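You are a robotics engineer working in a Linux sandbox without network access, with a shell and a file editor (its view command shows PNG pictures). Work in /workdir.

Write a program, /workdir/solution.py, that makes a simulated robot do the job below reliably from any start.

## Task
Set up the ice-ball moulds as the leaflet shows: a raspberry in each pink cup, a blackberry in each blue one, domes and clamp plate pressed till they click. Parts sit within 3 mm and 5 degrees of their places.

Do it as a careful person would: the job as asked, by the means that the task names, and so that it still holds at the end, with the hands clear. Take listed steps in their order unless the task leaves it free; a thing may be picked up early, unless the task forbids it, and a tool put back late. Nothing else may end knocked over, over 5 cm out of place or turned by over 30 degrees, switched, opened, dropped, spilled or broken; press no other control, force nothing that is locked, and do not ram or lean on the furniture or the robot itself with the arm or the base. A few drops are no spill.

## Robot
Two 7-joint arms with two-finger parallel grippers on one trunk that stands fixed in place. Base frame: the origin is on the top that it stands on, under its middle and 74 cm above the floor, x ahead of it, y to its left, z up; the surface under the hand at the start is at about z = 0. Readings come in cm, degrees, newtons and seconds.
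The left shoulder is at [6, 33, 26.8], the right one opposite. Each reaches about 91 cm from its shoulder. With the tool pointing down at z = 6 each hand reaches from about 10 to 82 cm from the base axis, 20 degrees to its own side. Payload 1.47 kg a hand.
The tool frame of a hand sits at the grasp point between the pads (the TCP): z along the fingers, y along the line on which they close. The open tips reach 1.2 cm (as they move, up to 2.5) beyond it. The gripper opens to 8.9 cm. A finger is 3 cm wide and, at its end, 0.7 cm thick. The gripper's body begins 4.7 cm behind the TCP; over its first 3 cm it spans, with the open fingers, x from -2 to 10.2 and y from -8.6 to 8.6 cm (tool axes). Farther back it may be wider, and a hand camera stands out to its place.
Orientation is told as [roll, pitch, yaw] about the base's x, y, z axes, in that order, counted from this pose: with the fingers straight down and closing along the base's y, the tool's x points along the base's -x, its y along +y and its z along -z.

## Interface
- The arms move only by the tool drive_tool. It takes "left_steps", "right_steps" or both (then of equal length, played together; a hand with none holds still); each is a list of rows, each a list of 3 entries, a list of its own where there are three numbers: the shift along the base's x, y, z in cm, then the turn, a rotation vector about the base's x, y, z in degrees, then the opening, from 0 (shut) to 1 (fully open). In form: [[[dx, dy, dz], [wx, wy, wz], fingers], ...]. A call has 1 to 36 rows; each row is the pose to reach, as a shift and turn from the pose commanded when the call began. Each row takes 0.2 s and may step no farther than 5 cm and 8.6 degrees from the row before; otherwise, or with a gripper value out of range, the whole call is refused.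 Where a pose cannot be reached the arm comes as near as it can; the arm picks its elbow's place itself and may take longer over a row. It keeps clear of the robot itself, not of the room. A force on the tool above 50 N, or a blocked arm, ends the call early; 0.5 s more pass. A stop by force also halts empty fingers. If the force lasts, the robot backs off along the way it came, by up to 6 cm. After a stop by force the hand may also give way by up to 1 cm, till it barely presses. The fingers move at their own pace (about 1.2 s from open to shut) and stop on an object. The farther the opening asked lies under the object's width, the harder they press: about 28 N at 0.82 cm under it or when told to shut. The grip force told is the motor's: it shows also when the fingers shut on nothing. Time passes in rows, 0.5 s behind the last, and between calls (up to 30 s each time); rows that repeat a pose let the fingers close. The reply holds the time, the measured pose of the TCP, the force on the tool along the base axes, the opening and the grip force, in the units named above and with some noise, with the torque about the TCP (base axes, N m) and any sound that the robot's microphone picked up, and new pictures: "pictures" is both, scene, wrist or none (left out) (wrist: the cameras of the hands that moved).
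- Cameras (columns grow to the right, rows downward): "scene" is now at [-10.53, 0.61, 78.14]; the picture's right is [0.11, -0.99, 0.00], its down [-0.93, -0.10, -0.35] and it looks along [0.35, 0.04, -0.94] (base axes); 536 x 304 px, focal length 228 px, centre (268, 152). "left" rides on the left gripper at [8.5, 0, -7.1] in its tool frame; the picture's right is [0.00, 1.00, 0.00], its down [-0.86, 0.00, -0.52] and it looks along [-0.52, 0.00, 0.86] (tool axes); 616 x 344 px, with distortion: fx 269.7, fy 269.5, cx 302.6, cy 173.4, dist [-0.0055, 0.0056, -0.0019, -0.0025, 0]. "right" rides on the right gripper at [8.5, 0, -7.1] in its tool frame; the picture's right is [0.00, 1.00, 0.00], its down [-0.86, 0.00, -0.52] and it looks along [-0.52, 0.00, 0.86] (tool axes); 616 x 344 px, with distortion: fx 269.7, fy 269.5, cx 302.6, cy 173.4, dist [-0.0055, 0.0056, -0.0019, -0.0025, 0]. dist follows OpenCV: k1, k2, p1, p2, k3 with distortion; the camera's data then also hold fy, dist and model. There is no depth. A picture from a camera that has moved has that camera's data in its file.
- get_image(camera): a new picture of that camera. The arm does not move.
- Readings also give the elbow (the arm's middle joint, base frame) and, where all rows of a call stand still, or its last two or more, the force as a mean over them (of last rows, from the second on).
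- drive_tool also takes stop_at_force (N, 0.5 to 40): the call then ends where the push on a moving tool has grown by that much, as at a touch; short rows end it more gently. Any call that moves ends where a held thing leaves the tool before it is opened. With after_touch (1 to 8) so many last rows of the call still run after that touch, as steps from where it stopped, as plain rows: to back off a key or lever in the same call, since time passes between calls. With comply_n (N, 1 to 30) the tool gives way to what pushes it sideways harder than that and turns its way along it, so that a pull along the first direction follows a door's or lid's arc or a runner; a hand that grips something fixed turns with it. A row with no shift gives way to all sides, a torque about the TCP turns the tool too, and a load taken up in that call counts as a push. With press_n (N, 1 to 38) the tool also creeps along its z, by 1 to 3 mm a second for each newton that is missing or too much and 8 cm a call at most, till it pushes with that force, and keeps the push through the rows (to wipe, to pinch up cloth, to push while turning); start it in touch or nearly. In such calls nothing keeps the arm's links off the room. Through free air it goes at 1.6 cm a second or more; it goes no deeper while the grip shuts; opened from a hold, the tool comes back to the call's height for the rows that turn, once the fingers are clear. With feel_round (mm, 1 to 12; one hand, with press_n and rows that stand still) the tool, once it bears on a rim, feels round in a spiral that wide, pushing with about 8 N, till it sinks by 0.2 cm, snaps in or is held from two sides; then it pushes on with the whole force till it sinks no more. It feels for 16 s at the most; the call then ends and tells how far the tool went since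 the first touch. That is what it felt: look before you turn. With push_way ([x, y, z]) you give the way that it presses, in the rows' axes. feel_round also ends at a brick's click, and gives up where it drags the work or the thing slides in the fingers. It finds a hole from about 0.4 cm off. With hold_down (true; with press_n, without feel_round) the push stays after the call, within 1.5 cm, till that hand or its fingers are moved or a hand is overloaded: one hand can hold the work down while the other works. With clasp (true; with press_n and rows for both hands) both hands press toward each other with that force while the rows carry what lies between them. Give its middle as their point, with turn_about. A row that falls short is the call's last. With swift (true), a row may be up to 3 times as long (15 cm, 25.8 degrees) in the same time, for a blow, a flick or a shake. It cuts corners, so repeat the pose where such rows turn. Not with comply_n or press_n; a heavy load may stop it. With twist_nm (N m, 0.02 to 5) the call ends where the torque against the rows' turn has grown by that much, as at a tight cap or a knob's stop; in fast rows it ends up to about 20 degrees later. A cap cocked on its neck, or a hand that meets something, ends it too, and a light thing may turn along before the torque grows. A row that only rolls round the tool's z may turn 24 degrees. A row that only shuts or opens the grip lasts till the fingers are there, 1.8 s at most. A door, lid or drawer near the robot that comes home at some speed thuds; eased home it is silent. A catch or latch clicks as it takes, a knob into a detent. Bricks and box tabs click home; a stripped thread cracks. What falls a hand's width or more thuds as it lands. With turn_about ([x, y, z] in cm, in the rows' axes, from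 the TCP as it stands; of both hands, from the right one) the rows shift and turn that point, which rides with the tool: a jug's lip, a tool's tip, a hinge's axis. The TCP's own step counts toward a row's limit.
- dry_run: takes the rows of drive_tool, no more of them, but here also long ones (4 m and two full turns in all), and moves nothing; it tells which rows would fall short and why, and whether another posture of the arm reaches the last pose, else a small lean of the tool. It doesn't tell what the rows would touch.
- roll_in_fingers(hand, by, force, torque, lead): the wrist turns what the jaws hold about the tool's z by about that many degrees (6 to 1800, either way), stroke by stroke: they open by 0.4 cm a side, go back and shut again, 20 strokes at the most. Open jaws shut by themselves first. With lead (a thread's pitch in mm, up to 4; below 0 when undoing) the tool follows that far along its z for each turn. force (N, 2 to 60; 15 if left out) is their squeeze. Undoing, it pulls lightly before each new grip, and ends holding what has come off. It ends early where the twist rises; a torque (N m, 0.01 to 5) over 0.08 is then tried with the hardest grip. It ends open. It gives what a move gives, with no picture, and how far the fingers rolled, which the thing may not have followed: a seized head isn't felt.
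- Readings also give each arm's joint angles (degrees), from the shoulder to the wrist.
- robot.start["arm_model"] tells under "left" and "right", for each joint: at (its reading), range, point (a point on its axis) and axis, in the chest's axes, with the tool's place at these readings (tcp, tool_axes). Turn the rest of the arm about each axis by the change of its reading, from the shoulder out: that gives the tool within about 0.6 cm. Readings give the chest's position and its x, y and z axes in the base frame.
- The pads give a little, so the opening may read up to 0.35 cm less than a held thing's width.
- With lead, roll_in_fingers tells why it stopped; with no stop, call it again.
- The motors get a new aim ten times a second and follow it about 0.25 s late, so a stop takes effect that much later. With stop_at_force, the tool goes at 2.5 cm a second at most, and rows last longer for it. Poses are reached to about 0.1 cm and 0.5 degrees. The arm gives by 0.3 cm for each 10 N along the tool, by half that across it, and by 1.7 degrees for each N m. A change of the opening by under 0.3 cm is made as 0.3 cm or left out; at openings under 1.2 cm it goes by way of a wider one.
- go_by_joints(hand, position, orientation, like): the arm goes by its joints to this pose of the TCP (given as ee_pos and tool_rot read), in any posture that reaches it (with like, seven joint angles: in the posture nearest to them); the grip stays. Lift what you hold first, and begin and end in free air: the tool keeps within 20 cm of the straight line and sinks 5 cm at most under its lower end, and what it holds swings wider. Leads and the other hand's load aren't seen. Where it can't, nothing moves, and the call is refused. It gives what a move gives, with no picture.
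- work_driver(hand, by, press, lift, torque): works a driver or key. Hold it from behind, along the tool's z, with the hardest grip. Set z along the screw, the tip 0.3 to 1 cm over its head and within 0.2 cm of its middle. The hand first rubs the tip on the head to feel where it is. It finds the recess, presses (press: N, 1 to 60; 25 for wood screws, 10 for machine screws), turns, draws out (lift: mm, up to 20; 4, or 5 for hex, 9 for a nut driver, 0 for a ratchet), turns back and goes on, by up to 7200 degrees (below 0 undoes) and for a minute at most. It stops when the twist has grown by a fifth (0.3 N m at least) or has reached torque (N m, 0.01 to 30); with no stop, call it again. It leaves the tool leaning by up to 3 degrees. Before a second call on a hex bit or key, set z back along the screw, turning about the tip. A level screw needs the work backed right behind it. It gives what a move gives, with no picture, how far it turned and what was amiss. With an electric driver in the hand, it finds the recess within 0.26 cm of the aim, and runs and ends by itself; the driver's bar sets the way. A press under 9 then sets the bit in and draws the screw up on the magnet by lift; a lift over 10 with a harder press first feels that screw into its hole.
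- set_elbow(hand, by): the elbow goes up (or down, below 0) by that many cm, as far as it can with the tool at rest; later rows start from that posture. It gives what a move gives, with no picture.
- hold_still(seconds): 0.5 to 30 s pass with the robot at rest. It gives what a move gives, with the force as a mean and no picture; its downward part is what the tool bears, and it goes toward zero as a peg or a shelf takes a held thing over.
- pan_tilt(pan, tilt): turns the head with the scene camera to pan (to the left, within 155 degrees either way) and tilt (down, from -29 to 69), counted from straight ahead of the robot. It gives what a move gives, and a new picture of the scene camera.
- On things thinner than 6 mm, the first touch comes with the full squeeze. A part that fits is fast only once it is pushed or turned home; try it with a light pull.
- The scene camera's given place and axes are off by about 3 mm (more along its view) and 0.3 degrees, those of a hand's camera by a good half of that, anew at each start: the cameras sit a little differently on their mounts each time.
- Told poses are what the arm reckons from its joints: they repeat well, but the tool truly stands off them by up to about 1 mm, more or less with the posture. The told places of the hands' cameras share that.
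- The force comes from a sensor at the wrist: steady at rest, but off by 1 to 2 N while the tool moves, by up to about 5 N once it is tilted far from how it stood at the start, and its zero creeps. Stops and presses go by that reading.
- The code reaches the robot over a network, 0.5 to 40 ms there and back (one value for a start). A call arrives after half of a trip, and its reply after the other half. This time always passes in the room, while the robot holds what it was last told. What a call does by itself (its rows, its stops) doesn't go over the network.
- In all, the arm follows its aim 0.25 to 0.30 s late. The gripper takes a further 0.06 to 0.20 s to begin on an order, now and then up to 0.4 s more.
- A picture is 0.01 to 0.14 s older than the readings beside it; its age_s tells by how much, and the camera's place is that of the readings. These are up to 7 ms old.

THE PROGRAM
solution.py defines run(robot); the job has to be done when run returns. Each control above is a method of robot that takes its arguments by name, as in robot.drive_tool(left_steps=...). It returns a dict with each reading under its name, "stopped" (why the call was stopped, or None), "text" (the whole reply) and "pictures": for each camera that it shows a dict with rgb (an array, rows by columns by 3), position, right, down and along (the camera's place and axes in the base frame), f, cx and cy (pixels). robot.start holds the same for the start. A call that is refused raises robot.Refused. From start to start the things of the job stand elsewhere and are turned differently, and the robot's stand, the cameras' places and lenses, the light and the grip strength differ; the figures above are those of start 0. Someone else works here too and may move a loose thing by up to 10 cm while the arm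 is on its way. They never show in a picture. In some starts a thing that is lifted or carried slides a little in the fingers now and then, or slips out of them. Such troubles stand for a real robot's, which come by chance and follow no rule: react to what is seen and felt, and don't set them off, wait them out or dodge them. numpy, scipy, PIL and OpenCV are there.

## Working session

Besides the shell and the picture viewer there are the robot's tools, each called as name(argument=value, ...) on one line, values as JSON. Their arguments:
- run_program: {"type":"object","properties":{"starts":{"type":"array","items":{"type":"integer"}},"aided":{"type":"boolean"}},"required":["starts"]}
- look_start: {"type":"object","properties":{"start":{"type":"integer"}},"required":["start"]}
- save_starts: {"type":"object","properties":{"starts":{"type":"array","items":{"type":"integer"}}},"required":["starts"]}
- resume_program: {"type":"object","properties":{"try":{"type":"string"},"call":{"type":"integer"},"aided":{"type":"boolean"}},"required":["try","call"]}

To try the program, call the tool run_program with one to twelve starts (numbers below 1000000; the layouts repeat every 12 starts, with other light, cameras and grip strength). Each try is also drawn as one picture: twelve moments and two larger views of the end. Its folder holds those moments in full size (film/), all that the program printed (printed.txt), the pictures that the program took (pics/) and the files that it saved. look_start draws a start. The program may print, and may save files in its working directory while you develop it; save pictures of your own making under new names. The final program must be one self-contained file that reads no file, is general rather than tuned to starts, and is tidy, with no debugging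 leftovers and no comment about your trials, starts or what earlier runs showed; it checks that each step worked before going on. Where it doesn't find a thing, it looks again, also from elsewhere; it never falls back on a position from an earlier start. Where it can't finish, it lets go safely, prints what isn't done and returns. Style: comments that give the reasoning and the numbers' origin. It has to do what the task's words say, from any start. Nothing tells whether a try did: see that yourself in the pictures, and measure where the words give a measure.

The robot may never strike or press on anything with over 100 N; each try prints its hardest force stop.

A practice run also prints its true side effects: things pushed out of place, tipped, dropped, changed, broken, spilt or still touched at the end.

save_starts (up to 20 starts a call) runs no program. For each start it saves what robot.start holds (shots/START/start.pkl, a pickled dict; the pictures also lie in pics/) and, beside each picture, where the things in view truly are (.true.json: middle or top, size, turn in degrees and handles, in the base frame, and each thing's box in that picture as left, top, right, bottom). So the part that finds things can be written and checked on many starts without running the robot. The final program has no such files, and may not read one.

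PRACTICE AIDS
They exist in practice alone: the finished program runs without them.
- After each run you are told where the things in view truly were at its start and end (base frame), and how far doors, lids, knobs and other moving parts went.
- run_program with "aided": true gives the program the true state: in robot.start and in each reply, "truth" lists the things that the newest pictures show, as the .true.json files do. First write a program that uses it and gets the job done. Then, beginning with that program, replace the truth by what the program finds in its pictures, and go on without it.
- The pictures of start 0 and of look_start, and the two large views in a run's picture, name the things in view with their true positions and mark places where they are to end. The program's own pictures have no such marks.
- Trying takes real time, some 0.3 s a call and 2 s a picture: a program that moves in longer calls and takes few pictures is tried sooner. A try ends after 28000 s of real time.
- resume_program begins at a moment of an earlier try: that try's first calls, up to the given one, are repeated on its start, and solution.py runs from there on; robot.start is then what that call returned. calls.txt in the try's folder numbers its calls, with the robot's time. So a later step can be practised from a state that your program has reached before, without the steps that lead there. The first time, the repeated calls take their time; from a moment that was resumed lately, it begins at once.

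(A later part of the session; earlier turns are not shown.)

```bash
cd /workdir; wc -l src/*.py
```

```text
    90 src/a_head.py
   199 src/b_parts.py
   290 src/c_arm.py
   440 src/d_see.py
   118 src/e_body.py
   156 src/f_map.py
   215 src/g_scout.py
   555 src/h_job.py
  2063 total
```

```bash
cd /workdir; cat src/a_head.py src/b_parts.py src/c_arm.py
```

```text
"""Sets up the ice-ball moulds in the leaflet's order: cups, berries, domes, clamp plate.

The head and hand cameras first map the table.  Each part is then looked at from close by, picked
up, set down by sight and touch, and checked; a step that goes wrong starts over.  Long moves are
planned in joint space, since the robot itself does not keep clear of the room.

Lengths are in cm, angles in degrees, forces in N; places are in the base frame.
"""
from contextlib import suppress
from dataclasses import dataclass, field, replace
from itertools import product

import cv2
import numpy as np
from scipy.ndimage import map_coordinates, maximum_filter, uniform_filter1d
from scipy.optimize import least_squares
from scipy.spatial.transform import Rotation

HANDS = ('left', 'right')
UP = np.array([0.0, 0.0, 1.0])
FINGERS_DOWN = np.diag([-1.0, 1.0, -1.0])   # tool axes at roll = pitch = yaw = 0
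FULL_WIDTH = 8.88                           # the gripper's width at opening 1


class Trouble(Exception):
    """A step did not go as planned; the text says what was seen or felt."""


class Blocked(Trouble):
    """The work cannot be done from this side, but may be from another."""


class Misfit(Blocked):
    """The part does not go in as it is held; it has to be put back and taken anew."""


class NotFound(Trouble):
    """A search of the whole table did not find what is needed."""


def rz(angle):
    """Rotation matrices about z, for one angle or an array of them."""
    c, s = np.cos(np.radians(angle)), np.sin(np.radians(angle))
    o = np.zeros_like(c)
    return np.stack([c, -s, o, s, c, o, o, o, o + 1], -1).reshape(np.shape(c) + (3, 3))


def ry(angle):
    """Rotation matrices about y, for one angle or an array of them."""
    c, s = np.cos(np.radians(angle)), np.sin(np.radians(angle))
    o = np.zeros_like(c)
    return np.stack([c, o, s, o, o + 1, o, -s, o, c], -1).reshape(np.shape(c) + (3, 3))


def turned(vector):
    """The rotation matrix of a rotation vector in degrees."""
    return Rotation.from_rotvec(vector, degrees=True).as_matrix()


def tool_axes(yaw, tilt):
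    """Tool axes with a level closing line; a positive tilt raises the camera's side."""
    return rz(yaw) @ ry(tilt) @ FINGERS_DOWN


def heading(vector):
    return np.degrees(np.arctan2(vector[..., 1], vector[..., 0]))


def wrapped(angle, period=360):
    return (angle + period / 2) % period - period / 2


def length(vector):
    return np.linalg.norm(vector, axis=-1)


def ramp(value, zero, one):
    """0 at `zero`, 1 at `one`, linear between and level outside: a soft threshold."""
    return np.clip((value - zero) / (one - zero), 0, 1)


def lattice(*ranges):
    """All combinations of the given values, one in each row."""
    return np.stack(np.meshgrid(*ranges, indexing='ij'), -1).reshape(-1, len(ranges))


def circle(radius, z, count=48):
    return rz(np.arange(count) * 360 / count) @ np.array([radius, 0, z])


# ---------------------------------------------------------------------------------------------
# The parts.  Sizes were measured in close-up pictures and by touch.  A part's own frame has its
# origin in the middle of its underside.

@dataclass(frozen=True)
class Shape:
    drums: tuple          # (x, y, radius, bottom, top) of drums that together hold the part
    solids: tuple = ()    # drums that lie inside it and so hide what is behind them
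    rings: tuple = ()     # (x, y, radius, z) of round edges that show in pictures
    walls: tuple = ()     # (radius, bottom, top) of round walls, whose outline shows
    lines: tuple = ()     # (from, to) of straight edges, each with a twin at -y
    slab: tuple = ()      # (half side, corner radius, top) of a square base
    spot: tuple = ()      # seen from above: (height, radius inside it, ring of radii outside it)
    patch: tuple = ()     # (height, radius) of a ring on it that shows when it is in its place
    tips: float = 0       # height of the lowest point of the fingers as they hold it
    width: float = 0      # what the gripper then reads
    gape: float = 0       # the opening with which the fingers come down round it
    lean: float = 0       # the tilt that the hand should have at least
    roll: float = 0       # lying on its side: the angle of its axis from the vertical,
    waist: float = 0      # and how far along that axis it is taken


WELLS = 4.3 * np.array([(1, 1), (-1, 1), (-1, -1), (1, -1)])   # also the plate's holes
WELL_FLOOR = 0.4     # the heights at which the parts end: a cup in its well,
BERRY_SEAT = 1.1     # a berry in the cup's bowl,
DOME_SEAT = 3.3      # a dome that has clicked into its cup,
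PLATE_SEAT = 6.0     # and the plate on the shoulder of the post
DISH_FLOOR = 0.4
# A berry has to fall the last bit, and the further it falls, the more it rolls.  Upright fingers
# stop on the ledge in the cup; leaning by 30 degrees or more, their corner fits into the bowl.
LEDGE_REACH, BOWL_REACH = 3.45, 2.8

TRAY = Shape(drums=tuple((x, y, 5.1, 0, 1.5) for x, y in WELLS * 1.1)
             + ((0, 0, 1.05, 0, 6.0), (0, 0, 0.7, 0, 7.1)),
             solids=((0, 0, 1.0, 1.5, 5.95),),
             rings=tuple((x, y, 3.14, 1.52) for x, y in WELLS), slab=(8.79, 3.13, 1.52),
             spot=(1.0, 8.0, 12.0, 14.0))
CUP = Shape(drums=((0, 0, 2.9, 0, 3.6),), solids=((0, 0, 2.85, 0, 3.5),),
            rings=((0, 0, 2.9, 3.55), (0, 0, 2.65, 3.58), (0, 0, 2.9, 0)),
            walls=((2.9, 0.3, 3.3),),
            spot=(1.8, 2.7, 3.9, 4.9), patch=(3.0, 2.5), tips=1.3, width=5.76, gape=7.5)
# A berry's sides are steep up to 1.55.  It is taken high on them, so that it hangs low in the cup.
BERRY = Shape(drums=((0, 0, 1.15, 0, 2.3),),
              spot=(1.15, 0.9, 1.5, 2.1), patch=(1.4, 0.55), tips=1.0, width=2.1, gape=3.7,
              lean=30)
DOME = Shape(drums=((0, 0, 2.8, 0.3, 0.95), (0, 0, 2.4, 0, 1.7), (0, 0, 1.9, 0, 2.7),
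                    (0, 0, 1.1, 0, 4.6)),
             solids=((0, 0, 2.45, 0, 0.7), (0, 0, 1.8, 0, 2.6), (0, 0, 1.0, 0, 4.3)),
             rings=((0, 0, 2.82, 0.81), (0, 0, 2.48, 0.92), (0, 0, 1.05, 4.45)),
             walls=((1.1, 3.0, 4.3),),
             spot=(1.1, 2.5, 3.6, 4.6), patch=(2.4, 1.6), tips=2.85, width=2.17, gape=4.4)
PLATE = Shape(drums=tuple((x, y, 3.4, 0, 0.4) for x, y in WELLS * 0.85) + ((0, 0, 1.4, 0, 3.4),),
              solids=((0, 0, 1.3, 0.4, 3.3),),
              rings=tuple((x, y, 1.28, 0.4) for x, y in WELLS) + ((0, 0, 1.2, 3.4),),
              slab=(6.28, 2.05, 0.4),
              spot=(0.4, 6.0, 8.5, 10.0), patch=(0.4, 4.0), tips=0.75, width=2.79, gape=5.0)
# The fully open fingers, in the tool frame: the tip, the outer side in two steps, and the pad.
FINGERS = Shape(drums=(), lines=(((1.5, 4.68, 1.03), (1.5, 5.15, 1.03)),
                                 ((1.5, 5.24, 0.9), (1.5, 5.24, -0.4)),
                                 ((1.5, 5.33, -0.9), (1.5, 5.33, -2.3)),
                                 ((1.1, 4.455, 1.0), (-0.9, 4.455, 1.0)),
                                 ((-1.5, 4.49, 0.3), (-1.5, 4.49, -1.7))))

# A cup or dome that has fallen over rests on its widest ring, and is taken across that.
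UPRIGHT, LYING, INVERTED = 'upright', 'on its side', 'upside down'
ON_SIDE = {CUP: replace(CUP, roll=90, waist=1.8, solids=((0, 0, 2.85, 0.05, 2.9),),
                        rings=CUP.rings + ((0, 0, 2.2, 2.95),)),
           DOME: replace(DOME, roll=117, waist=0.8, width=5.55, gape=7.5,
                         rings=DOME.rings + ((0, 0, 2.5, -0.02), (0, 0, 1.85, 2.7)))}

SHAPES = {'tray': TRAY, 'pink cup': CUP, 'blue cup': CUP, 'raspberry': BERRY,
          'blackberry': BERRY, 'dome': DOME, 'clamp plate': PLATE, 'fingers': FINGERS}
COUNTS = {'tray': 1, 'pink cup': 2, 'blue cup': 2, 'raspberry': 2, 'blackberry': 2, 'dome': 4,
          'clamp plate': 1}


def drum_hull(drum):
    x, y, radius, bottom, top = drum
    return np.vstack([circle(radius, bottom, 16), circle(radius, top, 16)]) + (x, y, 0)


@dataclass(eq=False)
class Thing:
    """A part and its pose."""
    kind: str
    place: np.ndarray
    axes: np.ndarray = field(default_factory=lambda: np.eye(3))
    score: float = 1.0      # how clearly it showed, 0 to 1
    doubt: float = 0.1      # how far off its place may be
    perched: bool = False   # whether it has fallen onto the tray or the plate
    stance: str = UPRIGHT

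    @property
    def toppled(self):
        return self.stance == LYING

    @property
    def shape(self):
        return ON_SIDE[SHAPES[self.kind]] if self.toppled else SHAPES[self.kind]

    @property
    def yaw(self):
        return heading(self.axes[:, 1]) - 90

    @property
    def middle(self):
        return self.place + self.shape.spot[0] * self.axes[:, 2]

    def moved(self, place, axes=None):
        return replace(self, place=place, axes=self.axes if axes is None else axes)

    def upright(self):
        """The part as it would stand here."""
        stood = self.moved(self.middle * (1, 1, 0), np.eye(3)) if self.toppled else self
        return replace(stood, stance=UPRIGHT)

    def on_side(self, yaw):
        """The part as it would lie here with its top toward that side."""
        shape = ON_SIDE[SHAPES[self.kind]]
        axes = rz(yaw) @ ry(shape.roll)
        place = np.r_[(self.middle - shape.spot[0] * axes[:, 2])[:2], 2.92]
        return replace(self, place=place, axes=axes, stance=LYING)

    def drums(self, which):
        if self.toppled:   # one drum round it all
            return [np.r_[self.middle[:2], 3.4, 0, 5.8]] * (which == 'drums')
        drums = np.array(getattr(self.shape, which), float).reshape(-1, 5)
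        drums[:, :2] = drums[:, :2] @ self.axes[:2, :2].T + self.place[:2]
        drums[:, 3:] += self.place[2]
        return list(drums)

    def hulls(self):
        """Corner points of the convex pieces that make up the part."""
        shape = self.shape
        if shape is BERRY:
            pieces = [np.vstack([circle(1.12 * np.cos(a), 1.15 + 1.15 * np.sin(a), 12)
                                 for a in np.radians([-90, -55, -20, 20, 55, 90])])]
        else:
            pieces = [drum_hull(drum) for drum in shape.drums[4 * bool(shape.slab):]]
        if shape.slab:
            half, corner, top = shape.slab
            pieces.append(np.vstack([drum_hull((x, y, corner, 0, top))
                                     for x, y in np.sign(WELLS) * (half - corner)]))
        return [piece @ self.axes.T + self.place for piece in pieces]

    def outline(self, eye):
        """Points on the edges that the eye may see, and the edges' directions there."""
        shape, eye = self.shape, (eye - self.place) @ self.axes
        points, along = [], []
        for x, y, radius, z in shape.rings:
            ring = circle(radius, 0, int(16 + 12 * radius))
            points.append(ring + (x, y, z))
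            along.append(np.cross(UP, ring) / radius)
        for radius, bottom, top in shape.walls:
            aside = np.degrees(np.arccos(min(1, radius / length(eye[:2]))))
            for spoke in rz(heading(eye) + np.array([-aside, aside]))[..., 0]:
                points.append(radius * spoke + np.outer(np.arange(bottom, top, 0.3), UP))
                along.append(np.tile(UP, (len(points[-1]), 1)))
        for ends in shape.lines:
            for start, end in (np.array(ends), np.multiply(ends, (1, -1, 1))):
                points.append(np.linspace(start, end, 8))
                along.append(np.tile((end - start) / length(end - start), (8, 1)))
        if shape is BERRY:
            frame = np.linalg.svd((eye - 1.15 * UP)[None])[2][[1, 2, 0]]
            points.append(circle(1.08, 0.08, 36) @ frame + 1.15 * UP)
            along.append(np.cross(UP, circle(1, 0, 36)) @ frame)
        if shape.slab:
            half, corner, top = shape.slab
            steps = np.arange(corner - half, half - corner, 0.4)
            arc = circle(1, 0, 40)[1:10]
            side = np.vstack([np.c_[0 * steps + half, steps, 0 * steps],
                              corner * arc + (half - corner, half - corner, 0)])
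            outward = np.vstack([np.tile((1, 0, 0), (len(steps), 1)), arc])
            for quarter in rz(np.arange(4) * 90.0):
                edge, normal = side @ quarter.T, outward @ quarter.T
                # The foot of a side shows only where that side faces the eye.
                facing = ((eye - edge) * normal).sum(-1) > 0.15 * length(eye - edge)
                points += [edge + top * UP, edge[facing]]
                along += [np.cross(UP, normal), np.cross(UP, normal[facing])]
        return np.vstack(points) @ self.axes.T + self.place, np.vstack(along) @ self.axes.T


def in_frame(thing, place, axes):
    """The thing with its pose given in another frame."""
    return thing.moved((thing.place - place) @ axes, axes.T @ thing.axes)


def from_frame(thing, place, axes):
    return thing.moved(place + axes @ thing.place, axes @ thing.axes)


def drums_of(things, which='drums'):
    return [drum for thing in things for drum in thing.drums(which)]


def hulls_of(things):
    return [hull for thing in things for hull in thing.hulls()]


# ---------------------------------------------------------------------------------------------
# The arms.  For clearance, all that moves is a set of balls (x, y, z, radius) and all that stands
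# is a set of upright drums (x, y, radius, bottom, top).  Sizes were measured in pictures.

# Shoulder to elbow, elbow to wrist and wrist to TCP with all joints at zero (from arm_model).
UPPER_ARM = np.array([5.25, 0, 29.3])
FOREARM = np.array([-7.75, 0, 34.25])
WRIST = np.array([-7.6, 0, 24.7])

# The right arm's links, each in the frame after its joint; the left arm is the mirror image.
LINK_BALLS = [
    [(0, 0, z, 5.0) for z in (-22, -18, -13.5, -9, -4.5, 0)],
    [(0, 7, 0, 5.0), (0, 8, 6, 4.8), (0, 7, 12, 4.8), (0, 4, 15.5, 4.9), (0, 0, 15, 4.8),
     (0, 0, 19, 4.8)],
    [(-5.25, 0, -7, 4.6), (-3, 0, -3, 4.8), (0, 0.5, 0, 5.2)],
    [(0, -7.5, 0, 4.8), (-4, -7.5, 4, 4.8), (-7.75, -6.5, 8, 4.8), (-7.75, -1, 11, 4.6),
     (-7.75, 0, 15, 4.4), (-7.75, 0, 20, 4.2)],
    [(0, 0, -11, 4.2), (0, -4, -8, 3.8), (0, -6, -4, 3.5), (0, -5, 0, 3.8)],
    [(0, 0, 0, 4.2), (-4, 1, -2, 4.2), (-7.6, 0, -3, 4.2), (-7.6, 0, 3, 4.2), (-7.6, 0, 8, 4.0)]]

# Gripper body, the box on its back, the camera and its strut, in the tool frame.
HAND_BALLS = [(0, -2.8, -7, 2.5), (0, 0, -7, 2.4), (0, 2.8, -7, 2.5), (0, -1.8, -10.5, 3.4),
              (0, 1.8, -10.5, 3.4), (0, 0, -13.5, 3.9), (-3.8, 0, -9.2, 2.3),
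              (5.8, 0, -11, 1.8), (9.2, 0, -8.1, 2.2)]

# The head's mast: foot, flat bracket with a disc at its rear, and the pole that leans back.
MAST = ([(0, 0, 5, 0, 7), (0, 0, 3, 7, 10.5), (-8.5, 0, 3.5, 8.5, 10.5)]
        + [(x, 0, 2.9, 8.5, 10.5) for x in (-5.5, -2.8, 2.5, 4.8)]
        + [(-0.25 * (z - 10), 0, 2.7, z - 2, z + 2) for z in range(12, 72, 4)]
        + [(-15, 0, 9, 70, 86)])

# Joints 2 to 6 with the arm drawn in to within 26 cm of its column.
TUCKED = (-50, 0, 115, 0, 120)


def tip_reach(width):
    """How far the finger tips stand beyond the TCP: they swing on links 5.5 cm long."""
    return np.sqrt(5.5 ** 2 - (width / 2 - 0.9) ** 2) - 3.0


def finger_balls(width):
    """A finger is 3 wide, 0.7 thick at the tip and 1.25 behind it; the knuckle bulges out."""
    y, z, knuckle = width / 2, tip_reach(width), 4.3 + 0.33 * width
    one = np.array([(x, y + 0.35, z - 0.35, 0.35) for x in (-1.2, 0, 1.2)]
                   + [(x, y + 0.62, z - back, 0.65) for x in (-0.9, 0.9) for back in (1.7, 3)]
                   + [(0, y + 1.2, z - 4.6, 1.3), (0, (y + 1.2 + knuckle) / 2, z - 6, 1.4),
                      (0, knuckle, z - 7.4, 1.5)])
    return np.vstack([one, one * [1, -1, 1, 1]])


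class Arm:
    """Kinematics of one arm; every method also takes arrays of postures."""

    def __init__(self, start, name):
        model = start['arm_model'][name]
        side = np.sign(model['axis'][0][2])
        self.name = name
        self.shoulder = np.add(model['point'][0], start['chest position'])
        self.sign = np.array([side, 1, side, 1, side, 1, side])
        self.low, self.high = np.array(model['range'], float).T
        self.low[1] = -60   # go_by_joints leans the upper arm no further back, whatever its range
        self.links = [np.array(balls, float) * [1, side, 1, 1] for balls in LINK_BALLS]
        # The flange that the arm stands on, and the plugs behind it.
        x, y = self.shoulder[:2]
        self.foot = [(x, y, 6.4, 0, 1.5), (x - 6.5, y, 3, 0, 6)]

    def frames(self, q):
        """Origins and axes after each joint; the last frame is the tool's."""
        q = np.asarray(q, float) * self.sign
        axes = [rz(q[..., 0])]
        for joint in range(1, 7):
            axes.append(axes[-1] @ (ry if joint % 2 else rz)(q[..., joint]))
        axes[6] = axes[6] * [-1, -1, 1]
        elbow = self.shoulder + axes[2] @ UPPER_ARM
        wrist = elbow + axes[3] @ FOREARM
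        shoulder = np.broadcast_to(self.shoulder, elbow.shape)
        return [shoulder, shoulder, elbow, elbow, wrist, wrist, wrist + axes[5] @ WRIST], axes

    def tool(self, q):
        origins, axes = self.frames(q)
        return origins[6], axes[6]

    def centres(self, q, on_tool):
        """Centres of the links' balls, followed by those of the given balls on the tool."""
        origins, axes = self.frames(q)
        return np.concatenate([origin[..., None, :] + balls[:, :3] @ np.swapaxes(frame, -1, -2)
                               for origin, frame, balls
                               in zip(origins, axes, self.links + [on_tool])], -2)

    def balls(self, q, width):
        on_tool = np.vstack([HAND_BALLS, finger_balls(width)])
        return np.c_[self.centres(q, on_tool), np.vstack(self.links + [on_tool])[:, 3]]

    def solve(self, q, place, axes, rounds=8):
        """The postures next to q that reach the poses (damped least squares), and which do."""
        lever = 25.0   # weighs 25 cm like one radian
        for step in range(rounds + 1):
            origins, frames = self.frames(q)
            twist = np.cross(frames[6], axes, axis=-2).sum(-1) / 2
            error = np.concatenate([(place - origins[6]) / lever, twist], -1)
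            if step == rounds:
                aligned = (frames[6] * axes).sum((-1, -2)) > 2.9
                return q, aligned & (length(error) < 0.003)
            spins = [frames[j][..., 1 if j % 2 else 2] * self.sign[j] for j in range(7)]
            columns = np.stack([np.concatenate([np.cross(spin, origins[6] - origin) / lever,
                                                spin], -1)
                                for spin, origin in zip(spins, origins)], -1)
            rows = np.swapaxes(columns, -1, -2)
            change = rows @ np.linalg.solve(columns @ rows + 0.002 * np.eye(6), error[..., None])
            change = np.degrees(change[..., 0])
            change /= np.maximum(1, np.abs(change).max(-1, keepdims=True) / 25)
            q = np.clip(q + change, self.low + 5, self.high - 5)

    def postures(self, places, axes):
        """Several postures for each pose: elbow up or to either side, wrist plain or flipped.

        Returns the postures and, for each, the number of its pose.
        """
        seeds = [(0, 10, 0, 110, 0, 60, 0)]
        for s in (1, -1):
            seeds += [(35 * s, 20, -40 * s, 110, 15 * s, 60, 0),
                      (70 * s, 45, -80 * s, 120, 50 * s, 70, 0),
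                      (25 * s, 50, -30 * s, 155, 130 * s, -40, 0),
                      (0, 40, 0, 160, 160 * s, -25, 0)]
        index = np.repeat(np.arange(len(places)), len(seeds))
        places, axes = places[index], axes[index]
        q = np.tile(np.array(seeds, float), (len(index) // len(seeds), 1))
        q[:, 0] += heading(places - 20 * axes[..., 2] - self.shoulder)
        q *= self.sign
        roll = heading((axes[:, None, :, 0] @ self.tool(q)[1])[:, 0])
        q[:, 6] = roll * self.sign[6]
        q, reached = self.solve(q, places, axes, 20)
        return q[reached], index[reached]

    def strain(self, q):
        """A cost that is least for the upright elbow and mid-range joints, which the arm keeps."""
        spare = np.minimum(q - self.low, self.high - q)
        return (np.abs(q[..., 2]) / 60 + np.abs(q[..., 4]) / 60 + (q[..., 6] / 130) ** 2
                + 3 * (ramp(spare, 30, 5) ** 2).sum(-1))


def drum_gaps(points, drums):
    """Distance from each point to the nearest drum; below zero inside one."""
    drums = np.asarray(drums, np.float32)
    x, y, z = (points[..., k, None] for k in range(3))
    out = np.hypot(x - drums[:, 0], y - drums[:, 1]) - drums[:, 2]
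    over = np.maximum(z - drums[:, 4], drums[:, 3] - z)
    return (np.hypot(np.maximum(out, 0), np.maximum(over, 0))
            + np.minimum(np.maximum(out, over), 0)).min(-1)


def ball_gaps(points, centres, radii):
    """Distances from each point to each ball."""
    square = ((points ** 2).sum(-1)[..., :, None] + (centres ** 2).sum(-1)[..., None, :]
              - 2 * points @ np.swapaxes(centres, -1, -2))
    return np.sqrt(np.maximum(square, 0)) - radii


def travel(a, b):
    """How far apart two postures are; the joints near the hand count for less."""
    return length((a - b) * np.array([1, 1, 0.8, 0.8, 0.5, 0.5, 0.35]))


class Space:
    """The free room of one arm, with a given opening and load, while the other stands still."""

    ROBOT_MARGIN = 0.8   # extra room towards the robot's own parts, which it will not come near

    def __init__(self, arm, other_balls, room, drums, width, load, floor, shunned):
        """Hand and load stay above `floor`; the load also keeps out of the `shunned` drums."""
        self.arm, self.room, self.drums, self.shunned = arm, room, drums, shunned
        self.other = other_balls.astype(np.float32)
        groups = arm.links + [np.array(HAND_BALLS), finger_balls(width),
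                              np.reshape(load, (-1, 4))]
        self.on_tool = np.vstack(groups[6:])
        group = np.repeat(np.arange(9), [len(balls) for balls in groups])
        self.radii = np.vstack(groups)[:, 3].astype(np.float32)
        # The links' places are known to a centimetre or so, the fingers' to a millimetre.
        margin = np.array([0] + [1.2] * 5 + [0.6, 0.2, 0.2])[group]
        self.floor = np.array([1.4] * 6 + [max(floor, 1.4), floor, floor])[group]
        self.loaded = group == 8
        # The column only spins.  Balls can meet when three joints or more lie between them.
        self.moving, self.inner = group > 0, group < 4
        self.apart = np.where(np.minimum(group, 6)[:, None] - group[self.inner] >= 3, 0.0, 99)
        self.apart[:, group[self.inner] == 0] -= 2.3   # the robot gives the column a wider berth
        self.padded = self.radii + margin

    def slack(self, q):
        """The least clearance beyond the margins, for each posture."""
        points = self.arm.centres(q, self.on_tool).astype(np.float32)
        own = ball_gaps(points, points[..., self.inner, :], self.radii[self.inner]) + self.apart
        other = ball_gaps(points, self.other[:, :3], self.other[:, 3])
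        robot = np.minimum(np.minimum(own.min(-1), other.min(-1)), drum_gaps(points, MAST))
        gaps = np.minimum.reduce([robot - self.ROBOT_MARGIN, points[..., 2] - self.floor,
                                  drum_gaps(points, self.drums), self.room.gaps(points)])
        if len(self.shunned):
            gaps[..., self.loaded] = np.minimum(
                gaps[..., self.loaded], drum_gaps(points[..., self.loaded, :], self.shunned))
        return (gaps - self.padded)[..., self.moving].min(-1)


class Route:
    """The search for free, straight joint lines that lead from one posture to another."""

    def __init__(self, space, start, goal, random, refused):
        self.space, self.random, self.refused = space, random, refused
        self.ends = np.array([start, goal])
        self.at_ends = space.slack(self.ends)

    def advance(self, a, b, spare=0.7):
        """How far the line from a to b is free, as a share of it."""
        if any(travel(a, p) + travel(b, q) < 12 or travel(a, q) + travel(b, p) < 12
               for p, q in self.refused):
            return 0
        line = np.linspace(a, b, int(travel(a, b) / 1.5) + 3)
        # Some room to `spare` beyond the margins is asked for, except close to a tight end.
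        asked = (self.at_ends - 0.15 + 0.04 * travel(line[:, None], self.ends)).min(-1)
        free = self.space.slack(line) >= np.minimum(asked, spare)
        return 1 if free.all() else 0.7 * free.argmin() / len(line)

    def within_range(self, posture):
        return np.clip(posture, self.space.arm.low + 8, self.space.arm.high - 8)

    def grow(self, tree, aim):
        """Adds a branch that goes toward the aim while it can; returns whether it got there."""
        branch = min(tree, key=lambda branch: travel(branch[-1], aim))
        share = self.advance(branch[-1], aim)
        if share == 1 or share * travel(branch[-1], aim) > 5:
            tree.append(branch + [branch[-1] + share * (aim - branch[-1])])
        return share == 1

    def search(self):
        """Grows a tree of free lines from either end until the two meet, then cuts corners."""
        (start, goal), random = self.ends, self.random
        if self.advance(start, goal) == 1:
            return [start, goal]
        trees = [[start]], [[goal]]
        for count in range(500):
            # Aims lie ever wider about the direct line, with the upper arm drawn back, which
            # lifts the hand; the wrist makes up for that, so that a load stays about level.
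            # Some are tucked in: so the arm can swing past anything.
            spread = min(3 + count / 4, 45)
            line = start + np.clip(random.uniform(-0.3, 1.3), 0, 1) * (goal - start)
            aim = line + random.normal(0, spread, 7) * (1, 1, 0.3, 1, 0.2, 0.2, 1)
            aim[1] = max(aim[1] - random.uniform(0, 2 * spread), TUCKED[0])
            aim[5] -= (aim - line)[[1, 3]].sum() * np.cos(np.radians(aim[4]))
            if count > 40 and random.random() < 0.3:
                aim[1:6] = TUCKED
            one, other = trees[::1 if count % 2 else -1]
            size = len(one)
            self.grow(one, self.within_range(aim))
            if len(one) > size and self.grow(other, one[-1][-1]):
                ahead, path = trees[0][-1] + trees[1][-1][-2::-1], [start]
                while len(ahead) > 1:
                    ahead = ahead[next(k for k in range(len(ahead) - 1, 0, -1)
                                       if k == 1 or self.advance(ahead[0], ahead[k]) == 1):]
                    path.append(ahead[0])
                return path
        return None

    def peril(self, path):
        """The length of the tool's way, weighed by how high and how tilted a load is on it."""
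        path = np.array(path)
        places, axes = self.space.arm.tool(np.linspace(path[:-1], path[1:], 8, axis=1))
        tilts = np.degrees(np.arccos(np.minimum(axes[..., 2, :] @ axes[0, 0, 2], 1)))
        return (length(np.diff(places, axis=1)) * (places[..., 2] + tilts / 4)[:, 1:]).sum()

    def lowered(self, path):
        """Bends a path by trial and error, so that a load that slips does not fall far."""
        if self.peril(path) < 1200:
            return path
        if len(path) == 2:
            path = [path[0], self.ends.mean(0), path[1]]
        least = self.peril(path)
        for _ in range(700):
            k = self.random.integers(1, len(path) - 1)
            pull = self.random.uniform(0, 0.3) * ((path[k - 1] + path[k + 1]) / 2 - path[k])
            trial = self.within_range(path[k] + pull + self.random.normal(0, 5, 7))
            peril = self.peril(path[:k] + [trial] + path[k + 1:])
            if peril < least - 5 and all(self.advance(path[k + side], trial, 1.5) == 1
                                         for side in (-1, 1)):
                path[k], least = trial, peril
        return path

    def postures(self):
        """The postures to pass after the start, or None."""
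        path = self.search()
        return path and (self.lowered(path) if self.space.loaded.any() else path)[1:]
```

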